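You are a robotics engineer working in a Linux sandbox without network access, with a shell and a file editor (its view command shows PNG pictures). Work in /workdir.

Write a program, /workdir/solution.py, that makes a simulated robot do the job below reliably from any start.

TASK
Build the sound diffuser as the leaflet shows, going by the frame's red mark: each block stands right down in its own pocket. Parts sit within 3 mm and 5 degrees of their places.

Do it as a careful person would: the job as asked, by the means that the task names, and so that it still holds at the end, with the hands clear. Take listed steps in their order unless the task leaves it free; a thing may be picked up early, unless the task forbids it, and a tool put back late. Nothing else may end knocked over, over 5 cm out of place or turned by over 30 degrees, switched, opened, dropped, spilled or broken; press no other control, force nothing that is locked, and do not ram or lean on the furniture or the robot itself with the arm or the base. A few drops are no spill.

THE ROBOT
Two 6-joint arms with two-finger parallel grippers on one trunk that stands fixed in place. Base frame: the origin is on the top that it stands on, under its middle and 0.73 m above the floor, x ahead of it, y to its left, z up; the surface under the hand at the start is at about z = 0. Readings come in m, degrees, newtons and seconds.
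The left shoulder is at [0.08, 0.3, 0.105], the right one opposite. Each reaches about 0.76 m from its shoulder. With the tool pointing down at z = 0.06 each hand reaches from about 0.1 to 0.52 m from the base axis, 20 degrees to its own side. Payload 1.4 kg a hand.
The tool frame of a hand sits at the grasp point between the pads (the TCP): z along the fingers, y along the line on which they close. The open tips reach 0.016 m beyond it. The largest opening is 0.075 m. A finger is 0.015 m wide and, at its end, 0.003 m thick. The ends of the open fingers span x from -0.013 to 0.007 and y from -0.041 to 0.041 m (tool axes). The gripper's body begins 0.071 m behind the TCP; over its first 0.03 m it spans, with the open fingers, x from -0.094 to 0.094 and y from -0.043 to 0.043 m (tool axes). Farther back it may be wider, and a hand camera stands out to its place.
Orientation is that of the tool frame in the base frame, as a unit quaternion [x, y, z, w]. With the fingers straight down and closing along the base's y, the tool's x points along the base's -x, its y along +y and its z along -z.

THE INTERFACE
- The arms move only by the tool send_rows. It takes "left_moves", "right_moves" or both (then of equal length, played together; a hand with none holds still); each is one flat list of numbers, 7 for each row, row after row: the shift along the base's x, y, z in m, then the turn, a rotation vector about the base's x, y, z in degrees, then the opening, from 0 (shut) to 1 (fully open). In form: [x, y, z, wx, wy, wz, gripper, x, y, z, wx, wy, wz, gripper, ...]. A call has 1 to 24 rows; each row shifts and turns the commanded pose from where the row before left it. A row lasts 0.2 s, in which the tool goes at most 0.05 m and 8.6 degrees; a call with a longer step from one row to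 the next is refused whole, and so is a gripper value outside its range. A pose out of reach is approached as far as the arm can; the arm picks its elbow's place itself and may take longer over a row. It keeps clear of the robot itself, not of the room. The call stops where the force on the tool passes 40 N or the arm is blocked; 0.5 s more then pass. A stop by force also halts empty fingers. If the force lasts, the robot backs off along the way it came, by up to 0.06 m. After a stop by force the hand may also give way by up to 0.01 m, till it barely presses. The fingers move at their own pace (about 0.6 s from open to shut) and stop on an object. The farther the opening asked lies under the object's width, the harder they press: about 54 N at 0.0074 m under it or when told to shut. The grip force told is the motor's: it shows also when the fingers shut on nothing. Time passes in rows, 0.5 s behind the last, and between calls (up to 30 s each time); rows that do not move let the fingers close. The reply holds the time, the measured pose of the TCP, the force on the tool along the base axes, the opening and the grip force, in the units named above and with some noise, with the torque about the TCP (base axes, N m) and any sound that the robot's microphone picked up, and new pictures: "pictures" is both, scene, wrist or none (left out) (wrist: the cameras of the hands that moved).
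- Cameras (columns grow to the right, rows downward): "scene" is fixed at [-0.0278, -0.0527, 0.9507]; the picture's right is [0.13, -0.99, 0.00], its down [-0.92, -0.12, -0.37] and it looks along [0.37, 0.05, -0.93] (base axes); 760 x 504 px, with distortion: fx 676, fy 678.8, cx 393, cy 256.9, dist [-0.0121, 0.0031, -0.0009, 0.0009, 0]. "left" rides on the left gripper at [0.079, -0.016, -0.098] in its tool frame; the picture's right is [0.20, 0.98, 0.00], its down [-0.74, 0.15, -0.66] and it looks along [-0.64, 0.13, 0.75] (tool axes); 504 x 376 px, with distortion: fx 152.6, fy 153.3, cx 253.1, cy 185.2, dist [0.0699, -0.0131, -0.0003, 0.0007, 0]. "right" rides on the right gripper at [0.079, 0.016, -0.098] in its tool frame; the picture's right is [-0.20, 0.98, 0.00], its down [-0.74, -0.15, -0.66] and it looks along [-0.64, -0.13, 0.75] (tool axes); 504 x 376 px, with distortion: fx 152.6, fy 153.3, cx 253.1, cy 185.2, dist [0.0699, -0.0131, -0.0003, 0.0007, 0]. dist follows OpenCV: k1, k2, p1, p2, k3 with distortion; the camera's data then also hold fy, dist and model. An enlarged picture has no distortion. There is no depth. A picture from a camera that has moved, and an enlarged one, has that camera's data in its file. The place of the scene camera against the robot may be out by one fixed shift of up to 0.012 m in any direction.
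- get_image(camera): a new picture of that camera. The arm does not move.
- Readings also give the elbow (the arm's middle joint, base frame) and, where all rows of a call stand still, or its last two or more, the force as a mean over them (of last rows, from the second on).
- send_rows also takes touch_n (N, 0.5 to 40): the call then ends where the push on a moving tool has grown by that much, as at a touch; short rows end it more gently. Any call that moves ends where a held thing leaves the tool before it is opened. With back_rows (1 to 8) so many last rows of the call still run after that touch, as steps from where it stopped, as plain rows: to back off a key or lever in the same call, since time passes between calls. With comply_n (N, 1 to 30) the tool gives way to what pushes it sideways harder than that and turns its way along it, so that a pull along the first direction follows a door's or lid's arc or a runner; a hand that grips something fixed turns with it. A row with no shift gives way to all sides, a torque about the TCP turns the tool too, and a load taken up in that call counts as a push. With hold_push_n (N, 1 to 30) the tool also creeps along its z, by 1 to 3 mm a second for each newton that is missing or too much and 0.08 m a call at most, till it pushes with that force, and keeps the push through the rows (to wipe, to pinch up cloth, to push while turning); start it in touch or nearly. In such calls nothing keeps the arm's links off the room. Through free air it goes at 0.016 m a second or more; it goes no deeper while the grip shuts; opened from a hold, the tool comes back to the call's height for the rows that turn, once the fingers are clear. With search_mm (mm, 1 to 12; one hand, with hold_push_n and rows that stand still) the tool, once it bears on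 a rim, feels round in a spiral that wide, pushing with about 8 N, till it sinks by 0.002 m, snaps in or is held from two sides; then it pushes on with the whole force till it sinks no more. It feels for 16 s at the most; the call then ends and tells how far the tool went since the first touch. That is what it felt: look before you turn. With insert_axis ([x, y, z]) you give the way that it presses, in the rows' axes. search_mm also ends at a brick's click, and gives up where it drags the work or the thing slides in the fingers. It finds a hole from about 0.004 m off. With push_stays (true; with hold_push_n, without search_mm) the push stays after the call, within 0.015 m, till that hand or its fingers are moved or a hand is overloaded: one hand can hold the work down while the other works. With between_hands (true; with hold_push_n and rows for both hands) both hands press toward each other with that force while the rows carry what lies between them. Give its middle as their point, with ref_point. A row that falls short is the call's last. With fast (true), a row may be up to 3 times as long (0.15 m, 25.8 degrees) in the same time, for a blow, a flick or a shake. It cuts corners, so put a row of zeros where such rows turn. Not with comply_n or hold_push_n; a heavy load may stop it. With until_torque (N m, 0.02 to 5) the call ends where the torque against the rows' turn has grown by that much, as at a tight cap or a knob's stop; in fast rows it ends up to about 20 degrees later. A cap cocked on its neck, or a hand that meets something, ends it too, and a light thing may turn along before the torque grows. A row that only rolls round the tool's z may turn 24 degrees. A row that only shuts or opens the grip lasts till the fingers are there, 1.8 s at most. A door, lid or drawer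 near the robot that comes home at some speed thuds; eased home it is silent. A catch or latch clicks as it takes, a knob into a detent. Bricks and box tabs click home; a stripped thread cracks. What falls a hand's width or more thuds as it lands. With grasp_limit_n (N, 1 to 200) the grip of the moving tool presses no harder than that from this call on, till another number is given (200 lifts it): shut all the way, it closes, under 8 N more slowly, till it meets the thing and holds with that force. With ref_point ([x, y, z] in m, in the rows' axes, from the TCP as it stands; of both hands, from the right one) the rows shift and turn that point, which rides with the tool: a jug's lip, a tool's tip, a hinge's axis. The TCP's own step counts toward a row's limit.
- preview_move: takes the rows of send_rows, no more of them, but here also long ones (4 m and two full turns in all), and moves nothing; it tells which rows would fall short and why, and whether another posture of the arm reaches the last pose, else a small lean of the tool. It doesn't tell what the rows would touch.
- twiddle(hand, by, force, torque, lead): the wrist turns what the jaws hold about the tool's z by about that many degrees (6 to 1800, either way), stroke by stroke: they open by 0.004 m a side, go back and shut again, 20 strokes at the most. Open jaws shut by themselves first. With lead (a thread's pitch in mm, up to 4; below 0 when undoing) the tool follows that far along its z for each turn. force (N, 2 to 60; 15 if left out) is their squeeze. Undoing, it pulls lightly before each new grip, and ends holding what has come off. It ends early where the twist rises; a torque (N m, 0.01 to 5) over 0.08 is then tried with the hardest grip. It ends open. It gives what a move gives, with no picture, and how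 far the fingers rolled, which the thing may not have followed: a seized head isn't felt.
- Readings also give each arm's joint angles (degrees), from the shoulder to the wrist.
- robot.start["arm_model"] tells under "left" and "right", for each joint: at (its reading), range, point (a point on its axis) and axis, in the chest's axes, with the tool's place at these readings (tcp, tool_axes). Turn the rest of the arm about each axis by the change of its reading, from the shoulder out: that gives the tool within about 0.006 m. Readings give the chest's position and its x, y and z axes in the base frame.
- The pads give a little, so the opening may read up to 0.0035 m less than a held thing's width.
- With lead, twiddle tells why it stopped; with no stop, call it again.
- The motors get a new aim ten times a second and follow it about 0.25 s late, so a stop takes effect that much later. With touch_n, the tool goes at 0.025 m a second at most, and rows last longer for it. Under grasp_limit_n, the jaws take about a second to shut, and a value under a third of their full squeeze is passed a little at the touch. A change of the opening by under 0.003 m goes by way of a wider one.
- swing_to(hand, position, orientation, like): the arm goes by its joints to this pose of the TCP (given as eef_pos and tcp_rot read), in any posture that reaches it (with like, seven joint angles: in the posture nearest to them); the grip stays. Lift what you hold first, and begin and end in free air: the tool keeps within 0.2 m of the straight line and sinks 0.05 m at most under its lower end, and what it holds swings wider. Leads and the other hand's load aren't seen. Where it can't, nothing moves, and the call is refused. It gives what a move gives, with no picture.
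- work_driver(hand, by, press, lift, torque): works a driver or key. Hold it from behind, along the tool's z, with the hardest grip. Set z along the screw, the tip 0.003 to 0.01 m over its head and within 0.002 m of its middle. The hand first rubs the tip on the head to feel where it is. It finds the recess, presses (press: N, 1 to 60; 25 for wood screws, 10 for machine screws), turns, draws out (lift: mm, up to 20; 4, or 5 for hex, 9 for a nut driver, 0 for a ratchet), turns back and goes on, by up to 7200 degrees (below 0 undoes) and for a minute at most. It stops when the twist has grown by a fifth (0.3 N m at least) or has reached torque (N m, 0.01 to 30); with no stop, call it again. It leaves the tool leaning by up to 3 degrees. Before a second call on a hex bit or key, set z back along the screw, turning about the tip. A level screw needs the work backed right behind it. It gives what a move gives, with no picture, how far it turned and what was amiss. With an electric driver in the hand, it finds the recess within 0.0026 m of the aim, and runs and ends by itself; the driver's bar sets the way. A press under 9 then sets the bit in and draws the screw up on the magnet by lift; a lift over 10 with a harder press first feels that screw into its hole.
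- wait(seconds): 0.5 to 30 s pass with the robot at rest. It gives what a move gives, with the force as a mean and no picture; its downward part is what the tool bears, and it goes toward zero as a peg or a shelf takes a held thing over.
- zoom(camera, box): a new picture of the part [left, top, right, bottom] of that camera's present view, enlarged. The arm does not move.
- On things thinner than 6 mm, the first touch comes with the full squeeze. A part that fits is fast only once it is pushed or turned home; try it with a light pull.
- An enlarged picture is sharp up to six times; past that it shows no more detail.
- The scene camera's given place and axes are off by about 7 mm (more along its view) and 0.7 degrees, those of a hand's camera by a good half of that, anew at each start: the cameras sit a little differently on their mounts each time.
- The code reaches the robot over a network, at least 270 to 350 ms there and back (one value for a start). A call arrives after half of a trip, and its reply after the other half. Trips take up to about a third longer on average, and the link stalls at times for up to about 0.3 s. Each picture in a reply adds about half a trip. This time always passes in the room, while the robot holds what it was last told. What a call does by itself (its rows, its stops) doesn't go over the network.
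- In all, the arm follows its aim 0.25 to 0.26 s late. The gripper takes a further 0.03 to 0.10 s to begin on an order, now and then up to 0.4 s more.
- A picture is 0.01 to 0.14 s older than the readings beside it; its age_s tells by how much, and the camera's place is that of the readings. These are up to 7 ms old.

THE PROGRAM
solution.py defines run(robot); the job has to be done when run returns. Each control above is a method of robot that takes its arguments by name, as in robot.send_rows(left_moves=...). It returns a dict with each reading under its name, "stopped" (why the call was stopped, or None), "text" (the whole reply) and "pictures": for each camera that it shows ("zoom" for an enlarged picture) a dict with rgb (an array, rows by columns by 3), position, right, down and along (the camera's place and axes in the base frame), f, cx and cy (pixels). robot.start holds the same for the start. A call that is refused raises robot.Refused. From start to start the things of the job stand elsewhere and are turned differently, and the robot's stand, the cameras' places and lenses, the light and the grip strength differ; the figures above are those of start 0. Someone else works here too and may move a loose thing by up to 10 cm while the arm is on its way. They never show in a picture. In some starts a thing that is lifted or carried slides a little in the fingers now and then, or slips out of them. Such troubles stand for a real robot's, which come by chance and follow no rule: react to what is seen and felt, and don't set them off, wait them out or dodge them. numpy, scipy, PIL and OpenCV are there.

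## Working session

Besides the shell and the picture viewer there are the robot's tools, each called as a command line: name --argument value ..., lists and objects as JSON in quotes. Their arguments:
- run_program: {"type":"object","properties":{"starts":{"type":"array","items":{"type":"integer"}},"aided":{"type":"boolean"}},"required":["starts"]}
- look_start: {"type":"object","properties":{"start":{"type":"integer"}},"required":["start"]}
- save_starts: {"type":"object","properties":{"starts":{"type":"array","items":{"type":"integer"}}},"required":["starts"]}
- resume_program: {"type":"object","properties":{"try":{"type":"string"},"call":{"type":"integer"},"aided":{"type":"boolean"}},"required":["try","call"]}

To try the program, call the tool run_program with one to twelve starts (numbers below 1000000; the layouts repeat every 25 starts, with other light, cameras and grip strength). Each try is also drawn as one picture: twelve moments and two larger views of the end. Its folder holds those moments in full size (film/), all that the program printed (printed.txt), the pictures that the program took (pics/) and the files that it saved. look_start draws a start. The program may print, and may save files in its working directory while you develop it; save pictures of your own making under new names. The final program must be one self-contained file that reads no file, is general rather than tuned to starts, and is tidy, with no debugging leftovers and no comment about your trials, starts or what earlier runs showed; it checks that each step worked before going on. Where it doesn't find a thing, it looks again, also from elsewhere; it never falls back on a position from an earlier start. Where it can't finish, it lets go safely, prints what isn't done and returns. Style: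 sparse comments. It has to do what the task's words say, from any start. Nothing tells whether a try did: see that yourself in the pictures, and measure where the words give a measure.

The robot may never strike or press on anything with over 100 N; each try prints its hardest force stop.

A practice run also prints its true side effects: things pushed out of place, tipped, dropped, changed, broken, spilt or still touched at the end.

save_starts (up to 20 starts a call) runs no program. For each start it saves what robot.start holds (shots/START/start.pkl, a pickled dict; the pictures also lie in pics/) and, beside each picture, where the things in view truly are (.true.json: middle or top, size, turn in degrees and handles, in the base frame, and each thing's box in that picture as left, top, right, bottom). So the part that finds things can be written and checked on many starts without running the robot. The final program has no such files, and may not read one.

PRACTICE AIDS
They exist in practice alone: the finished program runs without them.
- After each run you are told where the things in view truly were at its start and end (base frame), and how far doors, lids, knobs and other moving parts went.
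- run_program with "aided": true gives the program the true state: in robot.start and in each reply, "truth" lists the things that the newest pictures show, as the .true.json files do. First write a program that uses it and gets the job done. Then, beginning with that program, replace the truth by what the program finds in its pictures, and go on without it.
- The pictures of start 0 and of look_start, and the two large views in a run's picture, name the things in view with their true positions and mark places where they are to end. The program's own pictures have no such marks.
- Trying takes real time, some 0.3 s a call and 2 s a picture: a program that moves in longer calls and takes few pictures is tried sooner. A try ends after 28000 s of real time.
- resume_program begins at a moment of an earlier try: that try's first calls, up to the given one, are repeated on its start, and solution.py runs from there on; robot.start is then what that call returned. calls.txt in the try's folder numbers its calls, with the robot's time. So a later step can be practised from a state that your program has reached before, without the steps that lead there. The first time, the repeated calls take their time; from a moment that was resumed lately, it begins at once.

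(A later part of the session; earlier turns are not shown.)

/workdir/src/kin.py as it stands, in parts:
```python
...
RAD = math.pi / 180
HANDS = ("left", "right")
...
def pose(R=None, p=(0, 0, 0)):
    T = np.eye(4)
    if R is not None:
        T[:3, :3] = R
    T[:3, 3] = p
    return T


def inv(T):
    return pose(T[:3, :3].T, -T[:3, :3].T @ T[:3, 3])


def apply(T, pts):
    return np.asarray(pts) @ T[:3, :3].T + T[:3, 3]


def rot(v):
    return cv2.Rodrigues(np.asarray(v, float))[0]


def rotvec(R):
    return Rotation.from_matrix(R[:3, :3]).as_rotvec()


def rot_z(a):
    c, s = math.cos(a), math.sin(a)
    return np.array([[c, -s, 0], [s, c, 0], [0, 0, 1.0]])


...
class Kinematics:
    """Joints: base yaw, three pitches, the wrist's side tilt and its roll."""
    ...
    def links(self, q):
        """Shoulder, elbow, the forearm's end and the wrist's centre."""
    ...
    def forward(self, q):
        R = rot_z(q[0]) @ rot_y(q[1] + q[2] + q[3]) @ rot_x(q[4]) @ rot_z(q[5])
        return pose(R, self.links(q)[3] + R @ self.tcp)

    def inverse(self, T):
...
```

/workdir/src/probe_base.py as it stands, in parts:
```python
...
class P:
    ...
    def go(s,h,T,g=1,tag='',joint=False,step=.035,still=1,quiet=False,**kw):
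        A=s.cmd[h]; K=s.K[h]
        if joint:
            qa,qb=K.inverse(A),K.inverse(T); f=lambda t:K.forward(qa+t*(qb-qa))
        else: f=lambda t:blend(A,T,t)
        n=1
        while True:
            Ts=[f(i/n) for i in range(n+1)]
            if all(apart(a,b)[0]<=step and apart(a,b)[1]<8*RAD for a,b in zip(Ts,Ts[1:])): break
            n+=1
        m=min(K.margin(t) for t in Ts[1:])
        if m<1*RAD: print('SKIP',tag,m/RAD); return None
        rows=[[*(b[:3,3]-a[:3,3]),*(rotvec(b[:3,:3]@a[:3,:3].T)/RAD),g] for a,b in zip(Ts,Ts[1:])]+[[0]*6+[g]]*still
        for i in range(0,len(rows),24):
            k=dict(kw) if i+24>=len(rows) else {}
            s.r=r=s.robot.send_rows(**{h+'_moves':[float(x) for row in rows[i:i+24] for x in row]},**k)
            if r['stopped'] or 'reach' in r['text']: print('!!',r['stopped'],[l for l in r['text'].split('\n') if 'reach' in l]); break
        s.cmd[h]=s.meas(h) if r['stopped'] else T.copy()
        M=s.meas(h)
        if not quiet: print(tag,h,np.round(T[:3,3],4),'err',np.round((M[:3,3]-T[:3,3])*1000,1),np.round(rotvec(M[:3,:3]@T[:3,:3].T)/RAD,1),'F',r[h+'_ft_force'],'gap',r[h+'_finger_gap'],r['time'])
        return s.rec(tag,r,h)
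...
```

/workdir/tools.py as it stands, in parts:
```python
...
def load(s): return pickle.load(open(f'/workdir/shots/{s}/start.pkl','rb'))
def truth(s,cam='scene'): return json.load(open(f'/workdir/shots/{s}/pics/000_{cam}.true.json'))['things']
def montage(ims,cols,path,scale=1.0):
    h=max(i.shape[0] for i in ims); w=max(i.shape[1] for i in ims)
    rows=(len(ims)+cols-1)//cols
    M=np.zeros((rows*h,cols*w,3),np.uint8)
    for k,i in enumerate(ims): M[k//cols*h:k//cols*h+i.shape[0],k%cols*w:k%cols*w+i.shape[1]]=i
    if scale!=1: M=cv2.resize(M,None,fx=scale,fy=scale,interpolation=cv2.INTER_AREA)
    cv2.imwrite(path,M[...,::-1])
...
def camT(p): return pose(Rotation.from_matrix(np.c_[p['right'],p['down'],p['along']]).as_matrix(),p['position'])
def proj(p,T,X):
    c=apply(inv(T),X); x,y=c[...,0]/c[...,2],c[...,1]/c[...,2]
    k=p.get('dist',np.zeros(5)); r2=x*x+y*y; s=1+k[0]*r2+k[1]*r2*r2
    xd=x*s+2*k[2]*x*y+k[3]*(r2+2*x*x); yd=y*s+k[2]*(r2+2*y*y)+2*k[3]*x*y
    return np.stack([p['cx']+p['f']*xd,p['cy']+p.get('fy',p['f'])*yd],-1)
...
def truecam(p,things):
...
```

run_program --starts '[5,6]' --aided true

```text
start 5: the program ran to its end; ended at 212 s after 59 calls; force stops 0; side effects: none; picture: runs/006_start5/film.png
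truly, at the start (base frame, m): diffuser frame middle [0.322, 0.035, 0.016], turned -89.0 degrees; short block middle [0.112, -0.081, 0.015], turned -104.0 degrees; short block middle [0.166, 0.098, 0.015], turned -10.0 degrees; short block middle [0.449, 0.298, 0.015], turned 163.0 degrees; short block middle [0.39, 0.211, 0.015], turned -73.0 degrees; medium block middle [0.378, -0.161, 0.028], turned -77.0 degrees; medium block middle [0.305, -0.118, 0.028], turned -97.0 degrees; medium block middle [0.184, 0.312, 0.028], turned -167.0 degrees; medium block middle [0.253, -0.255, 0.028], turned -104.0 degrees; long block middle [0.466, -0.158, 0.04], turned 49.0 degrees; long block middle [0.315, 0.213, 0.04], turned -89.0 degrees; long block middle [0.289, 0.299, 0.04], turned -116.0 degrees; long block middle [0.4, -0.241, 0.04], turned -155.0 degrees; extra long block middle [0.473, -0.231, 0.053], turned -59.0 degrees; extra long block middle [0.152, -0.194, 0.053], turned -95.0 degrees; extra long block middle [0.475, 0.158, 0.053], turned -30.0 degrees
truly, at the end (base frame, m): diffuser frame middle [0.322, 0.035, 0.016], turned -89.0 degrees; short block middle [0.112, -0.081, 0.015], turned -104.0 degrees; short block middle [0.166, 0.098, 0.015], turned -10.0 degrees; short block middle [0.449, 0.298, 0.015], turned 163.0 degrees; short block middle [0.39, 0.211, 0.015], turned -73.0 degrees; medium block middle [0.378, -0.161, 0.028], turned -77.0 degrees; medium block middle [0.305, -0.118, 0.028], turned -97.0 degrees; medium block middle [0.184, 0.312, 0.028], turned -167.0 degrees; medium block middle [0.253, -0.255, 0.028], turned -104.0 degrees; long block middle [0.466, -0.158, 0.04], turned 49.0 degrees; long block middle [0.315, 0.213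, 0.04], turned -89.0 degrees; long block middle [0.289, 0.299, 0.04], turned -116.0 degrees; long block middle [0.4, -0.241, 0.04], turned -155.0 degrees; extra long block middle [0.473, -0.231, 0.053], turned -59.0 degrees; extra long block middle [0.152, -0.194, 0.053], turned -95.0 degrees; extra long block middle [0.475, 0.158, 0.053], turned -30.0 degrees

start 6: the program ran to its end; ended at 210 s after 60 calls; force stops 0; side effects: none; picture: runs/006_start6/film.png
truly, at the start (base frame, m): diffuser frame middle [0.338, 0.021, 0.016], turned -88.0 degrees; short block middle [0.154, -0.098, 0.015], turned 77.0 degrees; short block middle [0.184, 0.114, 0.015], turned -97.0 degrees; short block middle [0.463, 0.273, 0.015], turned -101.0 degrees; short block middle [0.364, 0.189, 0.015], turned -141.0 degrees; medium block middle [0.368, -0.167, 0.028], turned -81.0 degrees; medium block middle [0.296, -0.158, 0.028], turned -112.0 degrees; medium block middle [0.231, 0.296, 0.028], turned -89.0 degrees; medium block middle [0.266, -0.234, 0.028], turned 91.0 degrees; long block middle [0.448, -0.127, 0.04], turned -84.0 degrees; long block middle [0.284, 0.198, 0.04], turned -75.0 degrees; long block middle [0.303, 0.314, 0.04], turned -75.0 degrees; long block middle [0.406, -0.257, 0.04], turned -27.0 degrees; extra long block middle [0.489, -0.203, 0.053], turned -108.0 degrees; extra long block middle [0.186, -0.204, 0.053], turned -96.0 degrees; extra long block middle [0.438, 0.175, 0.053], turned 118.0 degrees
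truly, at the end (base frame, m): diffuser frame middle [0.338, 0.021, 0.016], turned -88.0 degrees; short block middle [0.154, -0.098, 0.015], turned 77.0 degrees; short block middle [0.184, 0.114, 0.015], turned -97.0 degrees; short block middle [0.463, 0.273, 0.015], turned -101.0 degrees; short block middle [0.364, 0.189, 0.015], turned -141.0 degrees; medium block middle [0.368, -0.167, 0.028], turned -81.0 degrees; medium block middle [0.296, -0.158, 0.028], turned -112.0 degrees; medium block middle [0.231, 0.296, 0.028], turned -89.0 degrees; medium block middle [0.266, -0.234, 0.028], turned 91.0 degrees; long block middle [0.448, -0.127, 0.04], turned -84.0 degrees; long block middle [0.284, 0.198, 0.04], turned -75.0 degrees; long block middle [0.303, 0.314, 0.04], turned -75.0 degrees; long block middle [0.406, -0.257, 0.04], turned -27.0 degrees; extra long block middle [0.489, -0.203, 0.053], turned -108.0 degrees; extra long block middle [0.186, -0.204, 0.053], turned -96.0 degrees; extra long block middle [0.438, 0.175, 0.053], turned 118.0 degrees
```

```bash
cd /workdir; cat > t5.py <<'E'
from tools import *
import sys
for run,s in(('006_start5',5),('006_start6',6)):
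  L=pickle.load(open(f'runs/{run}/log.pkl','rb'));d=load(s)
  for h in HANDS:
    K=Kinematics(d['arm_model'][h],d['chest position']);D=[]
    for tag,hh,c,r in L:
        if tag=='cal' and hh==h:
            p=r['pictures'][h];M=pose(Rotation.from_quat(r[h+'_tcp_rot']).as_matrix(),r[h+'_eef_pos'])
            C,x,n,e=truecam(p,r['truth'])
            if n>=6 and e<.5: D.append((K.inverse(M),inv(M)@camT(p),C,M))
    E=np.array([np.r_[rotvec(e[1][:3,:3]@D[0][1][:3,:3].T)/RAD,(e[1][:3,3]-D[0][1][:3,3])*1000] for e in D]);print(run,h,len(D),'mount scatter',E.std(0).round(2))
    def res(x):
        o=[]
        for q,E,C,M in D:
            P=K.links(q); r=np.hypot(*(P[:,:2]-K.base).T)
            sag=np.zeros(6); sag[1]=x[12]*(r[2]-.35);sag[2]=x[13]*(r[2]-r[1]-.25);sag[3]=x[14]*np.sin(q[1]+q[2]+q[3])
            T=K.forward(q+x[:6]+sag*use)@E@pose(rot(x[6:9]),x[9:12]); T[:3,3]+=x[15:18]*base
            o+=[*(rotvec(C[:3,:3]@T[:3,:3].T)/RAD*5),*((C[:3,3]-T[:3,3])*1000)]
        return np.r_[o,x[:6]/.05,x[6:9]/.007,x[9:12]/.003,x[12:15]/.1,x[15:]/.01]
    for use,base in((0,0),(1,0),(1,1)):
        S=least_squares(res,np.zeros(18));x=S.x;R=S.fun[:-18].reshape(-1,6)
        print('  dq',(x[:6]/RAD).round(1),'eye',(x[6:9]/RAD).round(1),(x[9:12]*1000).round(1),'sag',(x[12:15]/RAD).round(1),(x[15:]*1000).round(1),'rms deg',(R[:,:3].std(0)/5).round(2),'mm',R[:,3:].std(0).round(1))
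E
python3 t5.py; python3 -c "
from tools import *
L=pickle.load(open('runs/006_start5/log.pkl','rb'))
ims=[r['pictures'][h]['rgb'] for t,h,c,r in L if t=='cal']
montage(ims[0:48:8],3,'tmp/a.png')"
```

```text
006_start5 left 0 mount scatter nan
  dq [0. 0. 0. 0. 0. 0.] eye [0. 0. 0.] [0. 0. 0.] sag [0. 0. 0.] [0. 0. 0.] rms deg [nan nan nan] mm [nan nan nan]
  dq [0. 0. 0. 0. 0. 0.] eye [0. 0. 0.] [0. 0. 0.] sag [0. 0. 0.] [0. 0. 0.] rms deg [nan nan nan] mm [nan nan nan]
  dq [0. 0. 0. 0. 0. 0.] eye [0. 0. 0.] [0. 0. 0.] sag [0. 0. 0.] [0. 0. 0.] rms deg [nan nan nan] mm [nan nan nan]
006_start5 right 0 mount scatter nan
  dq [0. 0. 0. 0. 0. 0.] eye [0. 0. 0.] [0. 0. 0.] sag [0. 0. 0.] [0. 0. 0.] rms deg [nan nan nan] mm [nan nan nan]
  dq [0. 0. 0. 0. 0. 0.] eye [0. 0. 0.] [0. 0. 0.] sag [0. 0. 0.] [0. 0. 0.] rms deg [nan nan nan] mm [nan nan nan]
  dq [0. 0. 0. 0. 0. 0.] eye [0. 0. 0.] [0. 0. 0.] sag [0. 0. 0.] [0. 0. 0.] rms deg [nan nan nan] mm [nan nan nan]
006_start6 left 0 mount scatter nan
  dq [0. 0. 0. 0. 0. 0.] eye [0. 0. 0.] [0. 0. 0.] sag [0. 0. 0.] [0. 0. 0.] rms deg [nan nan nan] mm [nan nan nan]
  dq [0. 0. 0. 0. 0. 0.] eye [0. 0. 0.] [0. 0. 0.] sag [0. 0. 0.] [0. 0. 0.] rms deg [nan nan nan] mm [nan nan nan]
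  dq [0. 0. 0. 0. 0. 0.] eye [0. 0. 0.] [0. 0. 0.] sag [0. 0. 0.] [0. 0. 0.] rms deg [nan nan nan] mm [nan nan nan]
006_start6 right 0 mount scatter nan
  dq [0. 0. 0. 0. 0. 0.] eye [0. 0. 0.] [0. 0. 0.] sag [0. 0. 0.] [0. 0. 0.] rms deg [nan nan nan] mm [nan nan nan]
  dq [0. 0. 0. 0. 0. 0.] eye [0. 0. 0.] [0. 0. 0.] sag [0. 0. 0.] [0. 0. 0.] rms deg [nan nan nan] mm [nan nan nan]
  dq [0. 0. 0. 0. 0. 0.] eye [0. 0. 0.] [0. 0. 0.] sag [0. 0. 0.] [0. 0. 0.] rms deg [nan nan nan] mm [nan nan nan]
numpy/_core/_methods.py:222: RuntimeWarning: Degrees of freedom <= 0 for slice
  ret = _var(a, axis=axis, dtype=dtype, out=out, ddof=ddof,
numpy/_core/_methods.py:180: RuntimeWarning: invalid value encountered in divide
  arrmean = um.true_divide(arrmean, div, out=arrmean,
numpy/_core/_methods.py:214: RuntimeWarning: invalid value encountered in scalar divide
  ret = ret.dtype.type(ret / rcount)
numpy/_core/_methods.py:211: RuntimeWarning: invalid value encountered in divide
  ret = um.true_divide(
```

View /workdir/tmp/a.png

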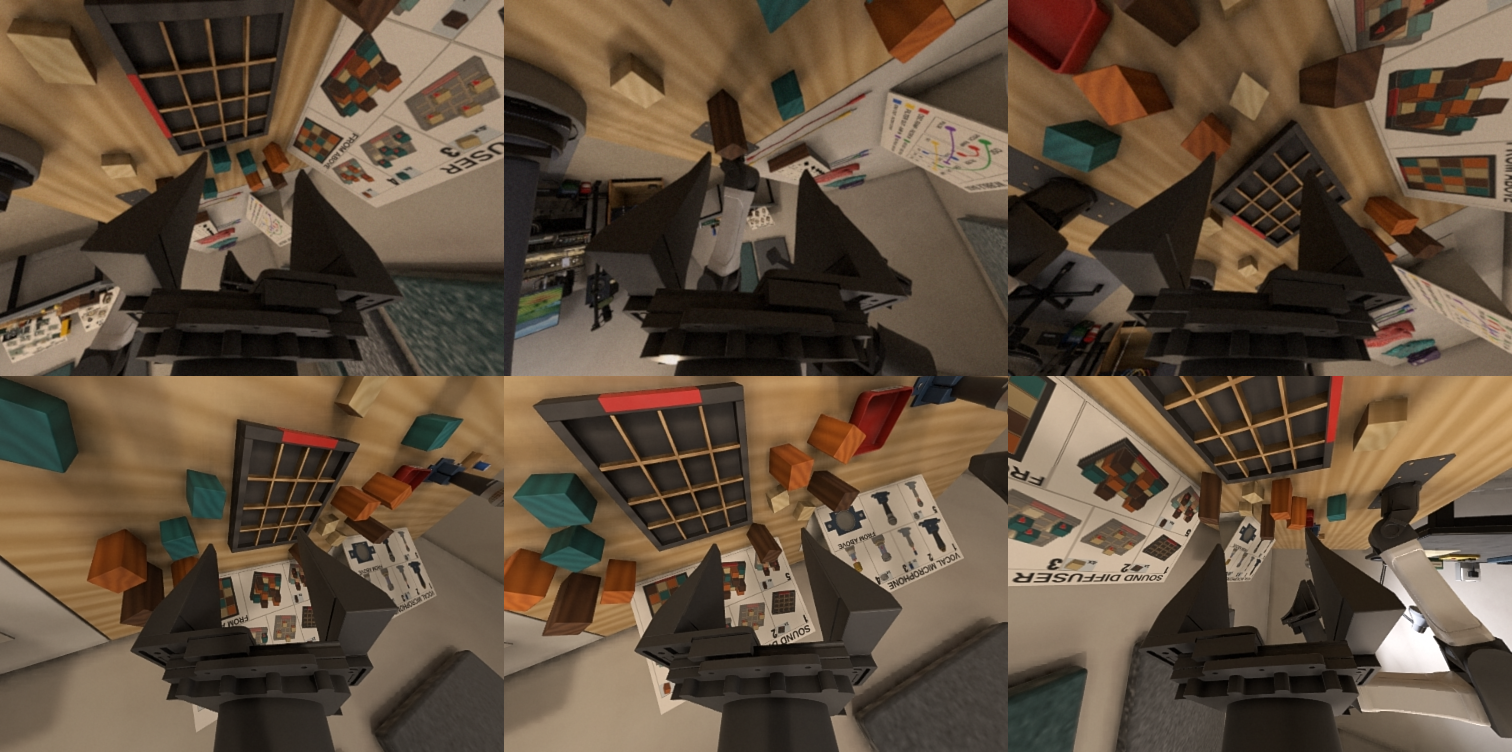

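```bash
cd /workdir; python3 -c "
from tools import *
L=pickle.load(open('runs/006_start5/log.pkl','rb'))
r=[r for t,h,c,r in L if t=='cal'][4]
print(len(r['truth'])); print(r['truth'][:3] if isinstance(r['truth'],list) else r['truth'])
print(set(t['name'] for t_,h,c,r in L for t in (r.get('truth') or [])))
"; ls runs/006_start5/pics | head
```

```text
16
[{'name': 'diffuser frame', 'centre': [0.322, 0.035, 0.016], 'size': [0.207, 0.208, 0.032], 'yaw': -89.0, 'tilt': 0, 'foot_top_z': [0.0, 0.033]}, {'name': 'short block', 'centre': [0.112, -0.081, 0.015], 'size': [0.042, 0.042, 0.03], 'yaw': -104.0, 'tilt': 0, 'foot_top_z': [0.0, 0.03]}, {'name': 'short block', 'centre': [0.166, 0.098, 0.015], 'size': [0.042, 0.042, 0.03], 'yaw': -10.0, 'tilt': 0, 'foot_top_z': [0.0, 0.03]}]
{'diffuser frame', 'red patch lead', 'medium block', 'short block', 'long block', 'extra long block'}
000_left.json
000_left.png
000_right.json
000_right.png
000_scene.json
000_scene.png
006_left.json
006_left.png
008_left.json
008_left.png
```

```bash
cd /workdir; cat > src/model.py <<'E'


# ---------------------------------------------------------------- the parts

SIDE = 0.042
LENGTHS = (0.030, 0.055, 0.080, 0.105)
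NAMES = ("short", "medium", "long", "extra long")
CREAM, TEAL, ORANGE, BROWN, BLACK, RED, STRIP, TABLE = range(8)
# The leaflet's view from above: the far row first, left to right, the red mark nearest.
PATTERN = ((ORANGE, CREAM, BROWN, TEAL),
           (BROWN, TEAL, ORANGE, CREAM),
           (CREAM, BROWN, TEAL, ORANGE),
           (TEAL, ORANGE, CREAM, BROWN))
PITCH, WALL, INNER, OUTER = 0.0465, 0.003, 0.0915, 0.1035
FLOOR, RIM, MARK = 0.020, 0.032, 0.0465
AXES = np.eye(3)
CORNERS = np.array([[x, y, z] for x in (-1, 1) for y in (-1, 1) for z in (-1, 1)])


class Shape:
    """Solid boxes, and points on edges and faces with the colour that each should show."""

    def __init__(self, boxes, edges, faces):
        self.boxes = np.array(boxes, float)
        self.at, self.along, self.n1, self.n2, self.colour, self.crease, self.line = map(np.array, zip(*edges))
        self.face_at, self.face_normal, self.face_colour = map(np.array, zip(*faces))
        self.radius = np.linalg.norm(self.boxes, axis=2).max()


def block_shape(kind, spacing):
    half = np.array([SIDE, SIDE, LENGTHS[kind]]) / 2
    edges, faces, line = [], [], 0
    for k in range(3):
        a, b = AXES[k - 1], AXES[k - 2]
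        n = max(2, round(2 * half[k] / spacing))
        for s, t in ((1, 1), (1, -1), (-1, 1), (-1, -1)):
            line += 1
            for u in (np.arange(n) + 0.5) / n * 2 - 1:
                edges.append(((s * a + t * b + 0.9 * u * AXES[k]) * half, AXES[k], s * a, t * b, kind, True, line))
            for side in (1, -1):
                faces.append(((0.55 * (s * a + t * b) + side * AXES[k]) * half, side * AXES[k], kind))
    return Shape([[-half, half]], edges, faces)


def frame_shape(per_pocket):
    """The origin is on the table under the middle; the red mark is on the -x side."""
    up = AXES[2]
    boxes, edges, faces, line = [[[-OUTER, -OUTER, 0], [OUTER, OUTER, FLOOR]]], [], [], 0
    steps = ((np.arange(per_pocket) + 0.5) / per_pocket - 0.5) * 0.8
    spots = [(j - 1.5 + t) * PITCH for j in range(4) for t in steps]
    for a, b in ((AXES[0], AXES[1]), (AXES[1], AXES[0])):
        for k in (-1, 0, 1):
            middle, half = a * k * PITCH, a * WALL / 2 + b * INNER
            boxes.append([middle - half, middle + half + up * RIM])
            faces += [(middle + b * t + up * RIM, up, STRIP) for t in spots[::2]]
            for s in (1, -1):
                for z, n2 in ((RIM, up), (FLOOR, -up)):
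                    line += 1
                    edges += [(middle + a * s * WALL / 2 + b * t + up * z, b, a * s, n2, STRIP, False, line)
                              for t in spots]
        for s in (1, -1):
            middle, half = a * s * (INNER + OUTER) / 2, a * (OUTER - INNER) / 2 + b * OUTER
            boxes.append([middle - half, middle + half + up * RIM])
            line += 2
            for t in spots:
                marked = a[0] * s < 0 and abs(t) < MARK
                edges.append((a * s * OUTER + b * t + up * RIM, b, a * s, up, RED if marked else BLACK, False, line))
                edges.append((a * s * OUTER + b * t, b, a * s, -up, BLACK, False, line - 1))
                faces.append((middle + b * t + up * RIM, up, RED if marked else BLACK))
    faces += [(np.array([(i - 1.5) * PITCH, (j - 1.5) * PITCH, FLOOR]), up, BLACK)
              for i in range(4) for j in range(4)]
    return Shape(boxes, edges, faces)


FRAME = 4
FINE = [block_shape(k, 0.004) for k in range(4)] + [frame_shape(5)]
COARSE = [block_shape(k, 0.012) for k in range(4)] + [frame_shape(2)]


def pocket_pose(row, col):
    """Where the block of this pocket stands, in the frame's axes."""
    return pose(None, [(1.5 - row) * PITCH, (1.5 - col) * PITCH, FLOOR + LENGTHS[PATTERN[row][col]] / 2])


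def hidden_by(boxes, T, eye, pts):
    """Which points have one of the boxes between them and the eye."""
    p = (pts - T[:3, 3]) @ T[:3, :3]
    ray = (eye - T[:3, 3]) @ T[:3, :3] - p
    ray = np.where(np.abs(ray) < 1e-9, 1e-9, ray)[:, None]
    a = (boxes[:, 0] + 2e-4 - p[:, None]) / ray
    b = (boxes[:, 1] - 2e-4 - p[:, None]) / ray
    enter, leave = np.minimum(a, b).max(2), np.maximum(a, b).min(2)
    return ((enter < leave) & (leave > 0) & (enter < 1)).any(1)


# ---------------------------------------------------------------- the hand's shape, in tool axes

OPENING = 0.075
# A finger's cross-sections: z, its edge ahead, its edge toward the camera, its thickness.
FINGER = np.array([[0.016, -0.009, 0.006, 0.003], [0.0, -0.019, 0.007, 0.006], [-0.025, -0.043, 0.007, 0.012],
                   [-0.040, -0.062, 0.007, 0.018], [-0.056, -0.099, 0.007, 0.024], [-0.071, -0.099, 0.007, 0.024]])


def finger_corners(gap, side):
    return np.array([[x, side * (gap / 2 + y), z] for z, x0, x1, thick in FINGER
                     for x in (x0, x1) for y in (0, thick)])
E
cat > src/see.py <<'E'


# ---------------------------------------------------------------- pictures

TURNS = 8


def camera_pose(pic):
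    axes = np.c_[pic["right"], pic["down"], pic["along"]]
    return pose(Rotation.from_matrix(axes).as_matrix(), pic["position"])


class Picture:
    """An undistorted picture; T is the camera's pose as far as it is known."""

    def __init__(self, pic, camera, tool=None, gap=None):
        self.camera, self.tool = camera, tool
        self.told = self.T = camera_pose(pic)
        self.f, self.centre = pic["f"], np.array([pic["cx"], pic["cy"]])
        rgb = np.asarray(pic["rgb"], np.uint8)
        self.size = np.array(rgb.shape[1::-1])
        usable = np.ones(rgb.shape[:2], np.uint8)
        if pic.get("dist") is not None:
            lens = np.array([[self.f, 0, pic["cx"]], [0, pic.get("fy", self.f), pic["cy"]], [0, 0, 1]])
            ideal = lens.copy()
            ideal[1, 1] = self.f
            maps = cv2.initUndistortRectifyMap(lens, np.array(pic["dist"], float), None, ideal,
                                               rgb.shape[1::-1], cv2.CV_32FC1)
            rgb = cv2.remap(rgb, *maps, cv2.INTER_CUBIC, borderMode=cv2.BORDER_REPLICATE)
            usable = cv2.remap(usable, *maps, cv2.INTER_NEAREST)
        self.rgb = rgb
        self.inside = cv2.erode(usable, np.ones((5, 5), np.uint8), borderValue=0) > 0
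        self.usable = self.inside if tool is None else self.inside & ~self.hand_mask(gap)
        self.linear = cv2.GaussianBlur((rgb.astype(np.float32) / 255) ** 2.2, (0, 0), 0.7)
        self.log = np.log(cv2.GaussianBlur(rgb.astype(np.float32), (0, 0), 0.9) + 12)
        self._edges = None

    def hand_mask(self, gap):
        mask = np.zeros(self.size[::-1], np.uint8)
        parts = [finger_corners(gap, s)[k:k + 8] for s in (1, -1) for k in range(0, 20, 4)]
        parts.append(CORNERS * [0.052, 0.064, 0.02] + [-0.046, 0, -0.085])
        parts.append(CORNERS * [0.03, 0.03, 0.03] + [-0.044, 0, -0.12])
        for part in parts:
            px = self.project(apply(self.tool, part))[0]
            cv2.fillConvexPoly(mask, cv2.convexHull(np.clip(px, -5e3, 5e3).astype(np.int32)), 1)
        return cv2.distanceTransform(1 - mask, cv2.DIST_L2, 3) < 0.025 * self.f

    def project(self, pts):
        """Pixels and depths of points of the base frame."""
        c = (pts - self.T[:3, 3]) @ self.T[:3, :3]
        depth = np.maximum(c[..., 2], 1e-3)
        return c[..., :2] * (self.f / depth[..., None]) + self.centre, depth

    def cells(self, px):
        px = np.clip(px + 0.5, 0, self.size - 1).astype(np.int32)
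        return px[..., 1], px[..., 0]

    def flow(self, px, depth, direction):
        """How a point's pixel moves when the point goes along the direction."""
        d = direction @ self.T[:3, :3]
        return (self.f * d[..., :2] - (px - self.centre) * d[..., 2:]) / depth[..., None]

    def edges(self):
        """Edge strength from 0 to 1 for each direction: sharp, and widened twice."""
        if self._edges is None:
            mix = cv2.transform(self.log, EDGE_MIX)
            gx, gy = cv2.Sobel(mix, -1, 1, 0) / 8, cv2.Sobel(mix, -1, 0, 1) / 8
            xx, yy, xy = (gx * gx).sum(2), (gy * gy).sum(2), (gx * gy).sum(2)
            xx, yy, xy = (cv2.GaussianBlur(m, (0, 0), 0.7) for m in (xx, yy, xy))
            span = np.hypot(xx - yy, 2 * xy) + 1e-9
            size = np.sqrt(span)
            strength = np.clip(size / 0.05 - 0.25, 0, 1) * size / cv2.dilate(size, np.ones((3, 3), np.uint8))
            maps = []
            for k in range(TURNS):
                a = 2 * math.pi * k / TURNS
                agree = (-(xx - yy) * math.cos(a) - 2 * xy * math.sin(a)) / span
                maps.append((strength * np.clip(3 * agree - 1.6, 0, 1)).astype(np.float32))
            self._edges = [np.array(maps)]
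            for width in (5, 9):
                disc = cv2.getStructuringElement(cv2.MORPH_ELLIPSE, (width, width))
                self._edges.append(np.array([cv2.GaussianBlur(cv2.dilate(m, disc), (0, 0), width / 4) for m in maps]))
        return self._edges

    def edge_support(self, shape, poses, blur):
        """For many poses at once: the edge strength under each edge point, and whether it can be seen."""
        R, p = poses[:, :3, :3].transpose(0, 2, 1), poses[:, None, :3, 3]
        eye = (self.T[:3, 3] - p) @ poses[:, :3, :3] - shape.at
        front1, front2 = (eye * shape.n1).sum(2) > 0, (eye * shape.n2).sum(2) > 0
        px, depth = self.project(shape.at @ R + p)
        cells = self.cells(px)
        tangent = self.flow(px, depth, shape.along @ R)
        turn = np.rint(np.arctan2(tangent[..., 1], tangent[..., 0]) * TURNS / math.pi).astype(int) % TURNS
        seen = ((front1 ^ front2) + 0.5 * (front1 & front2 & shape.crease)) * self.usable[cells]
        return self.edges()[blur][(turn,) + cells], seen

    def measure(self, shape, T, solids, reach, held=False):
        """Finds the shape's edges near where they are expected: points, image normals, offsets, weights."""
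        eye = apply(inv(T), self.T[:3, 3]) - shape.at
        eye /= np.linalg.norm(eye, axis=1)[:, None]
        f1, f2 = (eye * shape.n1).sum(1), (eye * shape.n2).sum(1)
        outline = (f1 * f2 < 0) & (np.maximum(f1, f2) > 0.03)
        crease = (np.minimum(f1, f2) > 0.12) & shape.crease
        pts = apply(T, shape.at)
        px, depth = self.project(pts)
        use = (outline | crease) & (self.inside if held else self.usable)[self.cells(px)] & (depth > 0.02)
        for boxes, S in solids:
            i = np.flatnonzero(use)
            use[i] = ~hidden_by(boxes, S, self.T[:3, 3], pts[i])
        i = np.flatnonzero(use)
        if len(i) < 4:
            return None
        pts, px, depth = pts[i], px[i], depth[i]
        tangent = self.flow(px, depth, shape.along[i] @ T[:3, :3].T)
        length = np.linalg.norm(tangent, axis=1)
        tangent /= length[:, None] + 1e-9
        normal = tangent[:, ::-1] * [1, -1]
        outward = self.flow(px, depth, (shape.n1[i] + shape.n2[i]) @ T[:3, :3].T)
        normal *= np.where((outward * normal).sum(1) < 0, -1, 1)[:, None]

        steps = np.arange(-2 * math.ceil(reach) - 6, 2 * math.ceil(reach) + 7) / 2
        line = px[:, None] + normal[:, None] * steps[:, None]

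        def profile(image):
            return sum(cv2.remap(image, (line + k * tangent[:, None]).astype(np.float32), None, cv2.INTER_LINEAR,
                                 borderMode=cv2.BORDER_REPLICATE) for k in (-1.5, 0, 1.5)) / 3

        logs, linear = profile(self.log), profile(self.linear)
        change = (logs[:, 2:] - logs[:, :-2]) @ EDGE_MIX.T
        size = np.linalg.norm(change, axis=2)
        colour = shape.colour[i]
        size[(colour == STRIP)[:, None] & (change[..., 0] > 0)] = 0
        size[(colour == BLACK)[:, None] & (change[..., 0] < 0)] = 0
        peak = np.zeros_like(size)
        peak[:, 4:-4] = size[:, 4:-4] * (size[:, 4:-4] >= np.maximum(size[:, 3:-5], size[:, 5:-3]))
        merit = peak / (peak + 0.08) * np.exp(-0.5 * (steps[1:-1] / (0.7 * reach)) ** 2)
        k = np.clip(merit.argmax(1), 4, size.shape[1] - 5)
        rows = np.arange(len(i))[:, None]
        strength = peak[rows[:, 0], k]

        # The edge lies where the light, not its logarithm, changes fastest.
        near = k[:, None] + np.arange(-4, 5)
        slope = (linear[:, 2:] - linear[:, :-2])[rows, near]
        scale = linear[rows, near + 1].mean(1, keepdims=True) + 0.004
        way = slope[:, 4:5] / scale
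        slope = (slope / scale * way).sum(2)
        j = slope[:, 1:-1].argmax(1)[:, None] + 1
        before, top, after = slope[rows, j + [-1, 0, 1]].T
        offset = steps[1:-1][near[rows, j][:, 0]] + 0.25 * np.clip(
            (before - after) / np.minimum(before - 2 * top + after, -1e-12), -1, 1)

        weight = np.clip(strength / 0.04 - 0.4, 0, 1) * np.where(outline[i], 1, 0.6)
        weight *= np.minimum(1, length * 0.004 / 3)
        ray = np.c_[normal * self.f, -(normal * (px - self.centre)).sum(1)] / depth[:, None]
        return {"at": pts, "px": px, "normal": normal, "pull": ray @ self.T[:3, :3].T, "offset": offset,
                "weight": weight, "line": shape.line[i], "outline": outline[i]}


# Brightness, red against green and green against blue, weighted by how much each tells of an edge.
EDGE_MIX = np.array([[0.33, 0.45, 0.22], [1.2, -1.2, 0], [0, 0.7, -0.7]], np.float32)
E
cat >> tools.py <<'E'
for _f in ('model','see'): exec(open(f'/workdir/src/{_f}.py').read())
KN={'short block':0,'medium block':1,'long block':2,'extra long block':3,'diffuser frame':4}
def bodies_of(things):
    return [(KN[t['name']],pose(rot_z((t['yaw']+90)*RAD),[*t['centre'][:2],0 if 'frame' in t['name'] else LENGTHS[KN[t['name']]]/2])) for t in things if t['name'] in KN]
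def toolT(r,h): return pose(Rotation.from_quat(r[h+'_tcp_rot']).as_matrix(),r[h+'_eef_pos'])
def draw(P,bodies,z=1,mask=True):
    im=cv2.resize(P.rgb,None,fx=z,fy=z,interpolation=cv2.INTER_CUBIC)
    if mask: cv2.drawContours(im,cv2.findContours(cv2.resize(P.usable.astype('u1'),None,fx=z,fy=z),cv2.RETR_LIST,cv2.CHAIN_APPROX_NONE)[0],-1,(255,0,255),1)
    sol=[(FINE[k].boxes,T) for k,T in bodies]
    for k,T in bodies:
        m=P.measure(FINE[k],T,sol,2)
        if m:
            for u,o,w in zip(m['px'],m['offset'],m['weight']):
                cv2.circle(im,tuple(int(v) for v in ((u+.5)*z-.5)*16),10,(0,255,0) if w>.1 and abs(o)<1 else (255,0,0),-1,cv2.LINE_AA,4)
    return im
E
cat > t6.py <<'E'
from tools import *
import time
rng=np.random.default_rng(0)
def camfit(P,B,E0):
    c=P.tool[:3,3]
    def D(x): return pose(rot(x[:3]),c+x[3:])@pose(None,-c)
    base=D(E0)@P.told; P.T=base
    xs=rng.normal(size=(500,6))*([2.5*RAD]*3+[.003]*3)*(1 if not E0.any() else .5)
    for it in range(5):
        Ds=np.array([inv(D(x)) for x in xs]); s=0
        for k,T in B:
            e,w=P.edge_support(COARSE[k],Ds@T,2 if it<2 else 1); s=s+((e-.3)*w).sum(1)
        b=xs[np.argsort(-s)[:6]]; xs=np.r_[b,np.repeat(b,25,0)+rng.normal(size=(150,6))*np.array([1*RAD]*3+[.002]*3)*.7**it]
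    P.T=D(b[0])@base
    sol=[(FINE[k].boxes,T) for k,T in B]
    for R in(3,3,2,2,1.5,1.5):
        ms=[m for m in(P.measure(FINE[k],T,sol,R) for k,T in B) if m]
        m={k:np.concatenate([a[k] for a in ms]) for k in ms[0]}
        J=-np.c_[np.cross(m['at']-c,m['pull']),m['pull']];w=m['weight']/(1+(m['offset']/(R/2))**2)
        H=J.T@(J*w[:,None]); x=np.linalg.solve(H+np.eye(6),J.T@(w*m['offset'])); P.T=D(x)@P.T
    ok=(np.abs(m['offset'])<1)&(m['weight']>.1)
    return ok.mean(),ok.sum(),np.r_[rotvec(P.T[:3,:3]@P.told[:3,:3].T),apply(P.T@inv(P.told),c)-c]
OUT={};ims=[]
for run,s in(('006_start5',5),('006_start6',6)):
  L=pickle.load(open(f'runs/{run}/log.pkl','rb'));d=load(s)
  T={tuple(t['centre']):t for _,_,_,r in L for t in r.get('truth') or []};B=bodies_of(T.values());print(len(B))
  for h in HANDS:
    E0=np.zeros(6);o=[]
    for tag,hh,c,r in L:
        if tag=='cal' and hh==h:
            P=Picture(r['pictures'][h],h,toolT(r,h),r[h+'_finger_gap']);t0=time.time()
            f,n,x=camfit(P,B,E0)
            if f>.6 and n>300: E0=x*np.r_[1,1,1,0,0,0]
            o.append((P.tool,P.told,P.T,f,n,B));print('%.2f/%d'%(f,n),end=' ')
            if len(o)==5: ims.append(draw(P,B,1.5))
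    OUT[run,s,h]=o;print()
pickle.dump(OUT,open('tmp/cal.pkl','wb'));montage(ims,2,'tmp/a.png')
E
time python3 t6.py
```

```text
17
0.84/788 0.77/816 0.78/453 0.85/618 0.82/942 0.82/702 0.87/975 0.83/673 0.92/345 0.92/1111 0.84/724 0.85/608 0.89/629 0.89/620 0.84/732 0.81/789 0.84/888 0.83/1014 0.91/1064 0.84/817 0.93/574 0.87/831 0.85/627 0.84/675 
0.85/1228 0.86/854 0.83/694 0.86/850 0.90/967 0.88/1110 0.89/1170 0.89/1038 0.87/1198 0.81/918 0.88/633 0.81/715 0.88/899 0.77/761 0.88/706 0.86/1132 0.90/833 0.85/725 0.86/1319 0.82/901 0.86/970 0.87/950 0.89/713 0.80/933 
16
0.84/707 0.79/857 0.82/520 0.79/506 0.85/1090 0.80/616 0.85/1026 0.83/715 0.85/330 0.90/1200 0.83/826 0.90/659 0.86/705 0.89/711 0.81/598 0.83/942 0.84/797 0.80/968 0.90/1152 0.79/828 0.90/638 0.93/989 0.88/776 0.84/557 
0.81/982 0.82/712 0.81/640 0.87/710 0.86/1043 0.84/972 0.90/1087 0.86/1057 0.87/1190 0.84/930 0.79/496 0.81/692 0.84/905 0.77/689 0.85/694 0.87/1131 0.82/682 0.81/672 0.89/1157 0.83/793 0.84/919 0.88/877 0.81/834 0.92/822 
real	0m30.288s
user	0m30.061s
sys	0m0.554s
```

View /workdir/tmp/a.png

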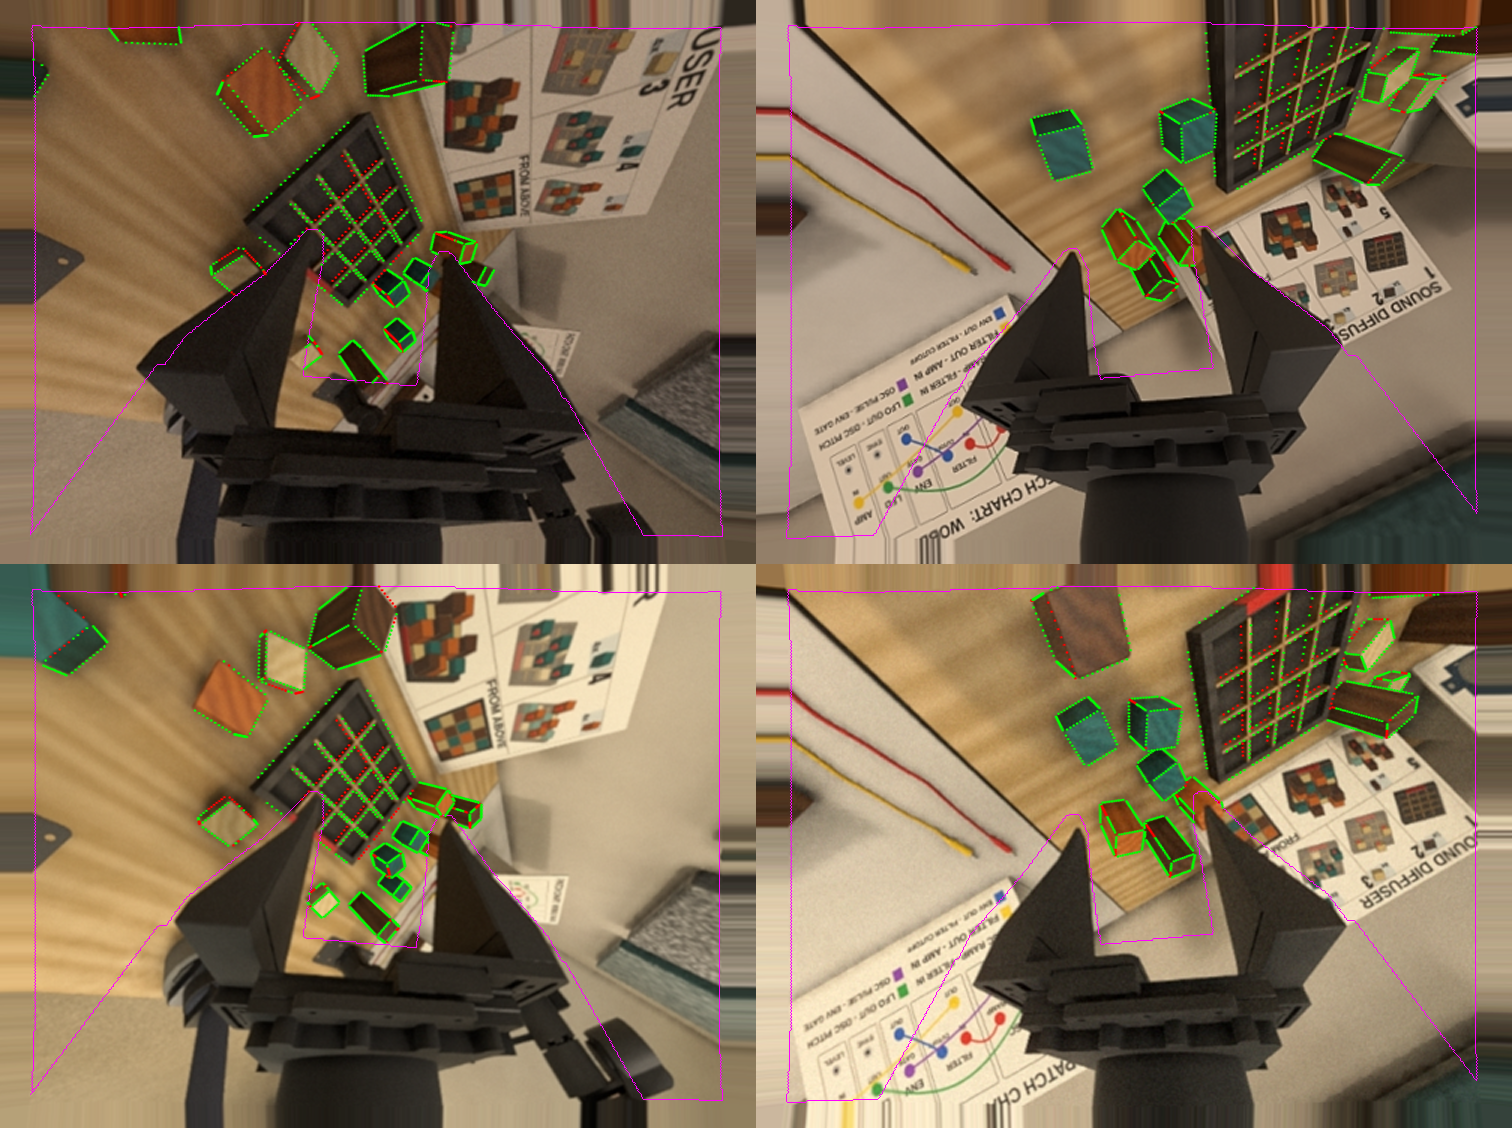

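```bash
cd /workdir; cat > t5.py <<'E'
from tools import *
OUT=pickle.load(open('tmp/cal.pkl','rb'))
for (run,s,h),o in OUT.items():
    d=load(s);K=Kinematics(d['arm_model'][h],d['chest position'])
    D=[(K.inverse(M),inv(M)@C0,C,M) for M,C0,C,f,n,B in o]
    E=np.array([np.r_[rotvec(e[1][:3,:3]@D[0][1][:3,:3].T)/RAD,(e[1][:3,3]-D[0][1][:3,3])*1000] for e in D]);print(run,h,len(D),'mount scatter',E.std(0).round(2))
    def res(x):
        o=[]
        for q,E,C,M in D:
            P=K.links(q); r=np.hypot(*(P[:,:2]-K.base).T)
            sag=np.zeros(6); sag[1]=x[12]*(r[2]-.3);sag[2]=x[13]*(r[2]-r[1]-.25);sag[3]=x[14]*np.sin(q[1]+q[2]+q[3])
            T=K.forward(q+x[:6]+sag*use)@pose(rot(x[6:9]*toolrot),x[9:12])@E
            T=pose(rot(x[18:21]*base),x[15:18]*base)@T
            o+=[*(rotvec(C[:3,:3]@T[:3,:3].T)/RAD*5),*((C[:3,3]-T[:3,3])*1000)]
        return np.r_[o,x[:6]/.05,x[6:9]/.05,x[9:12]/.01,x[12:15]/.1,x[15:]/.01]
    for toolrot,use,base in((0,0,0),(1,0,0),(1,1,0),(1,1,1)):
        S=least_squares(res,np.zeros(21));x=S.x;R=S.fun[:-21].reshape(-1,6)
        print('  dq',(x[:6]/RAD).round(1),'eye',(x[6:9]/RAD).round(1),(x[9:12]*1000).round(1),'sag',(x[12:15]/RAD).round(1),(x[15:]*1000).round(1),'rms deg',(R[:,:3].std(0)/5).round(2),'mm',R[:,3:].std(0).round(1))
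E
python3 t5.py
```

```text
006_start5 left 24 mount scatter [0.07 0.08 0.05 0.41 0.36 0.16]
  dq [-0.4 -0.5  0.9 -0.5  0.4 -0.1] eye [-0. -0. -0.] [-8.6  1.1  5.4] sag [0. 0. 0.] [0. 0. 0. 0. 0. 0.] rms deg [0.3  0.38 0.21] mm [1.4 0.9 2.2]
  dq [-0.4 -0.5  0.9 -0.4  0.3 -0. ] eye [ 0.2 -0.3 -0.1] [-9.2  0.8  5. ] sag [0. 0. 0.] [0. 0. 0. 0. 0. 0.] rms deg [0.22 0.25 0.18] mm [1.4 0.9 2.2]
  dq [-0.4 -0.4  0.7 -0.5  0.3 -0. ] eye [ 0.1 -0.4 -0.1] [-9.6  0.8  5.9] sag [3.  0.  0.9] [0. 0. 0. 0. 0. 0.] rms deg [0.2  0.25 0.18] mm [1.  1.3 1.4]
  dq [ 0.2 -0.1 -0.6  0.4  1.1  0.1] eye [ 0.  -0.4  0. ] [-9.3  1.3  6.4] sag [0.4 0.5 0.4] [-1.5  2.4 -6.6 11.9 -5.6  0.7] rms deg [0.14 0.14 0.16] mm [0.7 0.7 0.5]
006_start5 right 24 mount scatter [0.06 0.08 0.05 0.72 0.42 0.24]
  dq [ 1.9 -0.5  0.3 -0.7  3.8  0.1] eye [0. 0. 0.] [-1.9 -0.4 -0.2] sag [0. 0. 0.] [0. 0. 0. 0. 0. 0.] rms deg [0.31 0.32 0.18] mm [2.  1.  1.3]
  dq [ 1.9 -0.4  0.2 -0.4  3.7  0. ] eye [ 0.  -0.4  0. ] [-2.7 -0.4 -0.6] sag [0. 0. 0.] [0. 0. 0. 0. 0. 0.] rms deg [0.22 0.2  0.11] mm [2.  1.  1.2]
  dq [ 1.9 -0.2  0.  -0.4  3.7  0. ] eye [ 0.1 -0.4  0. ] [-2.7 -0.5 -0.4] sag [ 3.1 -2.  -0. ] [0. 0. 0. 0. 0. 0.] rms deg [0.22 0.19 0.11] mm [1.6 1.3 1. ]
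  dq [ 0.9 -0.3  0.2 -0.5  3.  -0.3] eye [ 0.1 -0.5 -0.3] [-3.2 -1.2 -3.2] sag [ 0.6 -0.3  0.2] [-1.   3.2 -3.8 -4.2 -5.8  0.5] rms deg [0.15 0.16 0.09] mm [0.8 0.6 0.7]
006_start6 left 24 mount scatter [0.07 0.07 0.03 0.4  0.48 0.19]
  dq [-3.1 -1.3  2.3 -4.1 -2.7  1.4] eye [ 0. -0.  0.] [-4.2 -1.  -5.5] sag [0. 0. 0.] [0. 0. 0. 0. 0. 0.] rms deg [0.53 0.48 0.22] mm [3.6 2.8 4. ]
  dq [-3.1 -1.3  2.4 -4.2 -2.7  0.7] eye [0.  0.1 0.7] [-3.9 -0.6 -5.4] sag [0. 0. 0.] [0. 0. 0. 0. 0. 0.] rms deg [0.52 0.49 0.21] mm [3.7 2.8 4. ]
  dq [-3.1 -1.1  2.  -4.  -2.7  0.7] eye [0.  0.1 0.7] [-4.5 -0.7 -3.9] sag [ 5.8 -0.9  0.7] [0. 0. 0. 0. 0. 0.] rms deg [0.51 0.54 0.21] mm [2.9 3.5 2.6]
  dq [-1.   0.1  0.2 -3.6 -1.1  1.4] eye [-0.2  0.   1.4] [-2.7 -0.   1.2] sag [0.6 0.5 0.6] [-11.5   0.2  -2.6  11.8 -10.8   2.8] rms deg [0.21 0.2  0.15] mm [1.1 0.6 0.9]
006_start6 right 24 mount scatter [0.07 0.06 0.04 0.3  0.38 0.17]
  dq [-0.6  2.2 -2.6  3.9  1.3 -2. ] eye [-0. -0. -0.] [ 2.8 -0.9  7.6] sag [0. 0. 0.] [0. 0. 0. 0. 0. 0.] rms deg [0.38 0.22 0.18] mm [1.6 2.7 2.1]
  dq [-0.5  2.2 -2.6  3.8  1.4 -1. ] eye [-0.3  0.2 -0.9] [ 3.2 -1.3  7.7] sag [0. 0. 0.] [0. 0. 0. 0. 0. 0.] rms deg [0.26 0.21 0.16] mm [1.7 2.7 2. ]
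  dq [-0.5  2.2 -2.7  3.7  1.4 -1. ] eye [-0.2  0.2 -0.9] [ 3.2 -1.3  7.8] sag [ 0.1 -1.2  0.5] [0. 0. 0. 0. 0. 0.] rms deg [0.28 0.24 0.16] mm [1.6 2.7 1.8]
  dq [-0.3  0.2  0.1  3.2  0.7 -0.6] eye [-0.2  0.3 -0.5] [ 3.3 -2.9 -0.7] sag [ 0.8 -0.3  0.1] [ 13.7   2.6  -9.1 -11.7 -14.7   4. ] rms deg [0.15 0.1  0.11] mm [0.6 0.8 0.5]
```

```bash
cd /workdir
python3 -c "
from tools import *
ims=[]
for s in [0,9,10,11,12,14,22,24,20]:
    d=load(s);p=d['pictures']['scene'];T=truth(s);C,_,_,_=truecam(p,T)
    y0=.62 if s!=20 else .25
    y,x=np.meshgrid(y0-np.arange(520)*.0022,.85-np.arange(400)*.0022)
    u=proj(p,C,np.stack([x,y,0*x],-1)).astype('f4');im=cv2.remap(p['rgb'],u,None,cv2.INTER_CUBIC)
    for a in np.arange(0,.81,.1):
        for b in np.arange(-1,.7,.1): cv2.circle(im,(int((y0-b)/.0022),int((.85-a)/.0022)),2,(0,255,0) if abs(b)<.01 or abs(a-.5)<.01 else (0,0,255),-1)
    cv2.putText(im,str(s),(5,25),0,.8,(255,0,0),2);ims.append(im)
montage(ims,3,'tmp/a.png')"
```

```text
(no output)
```

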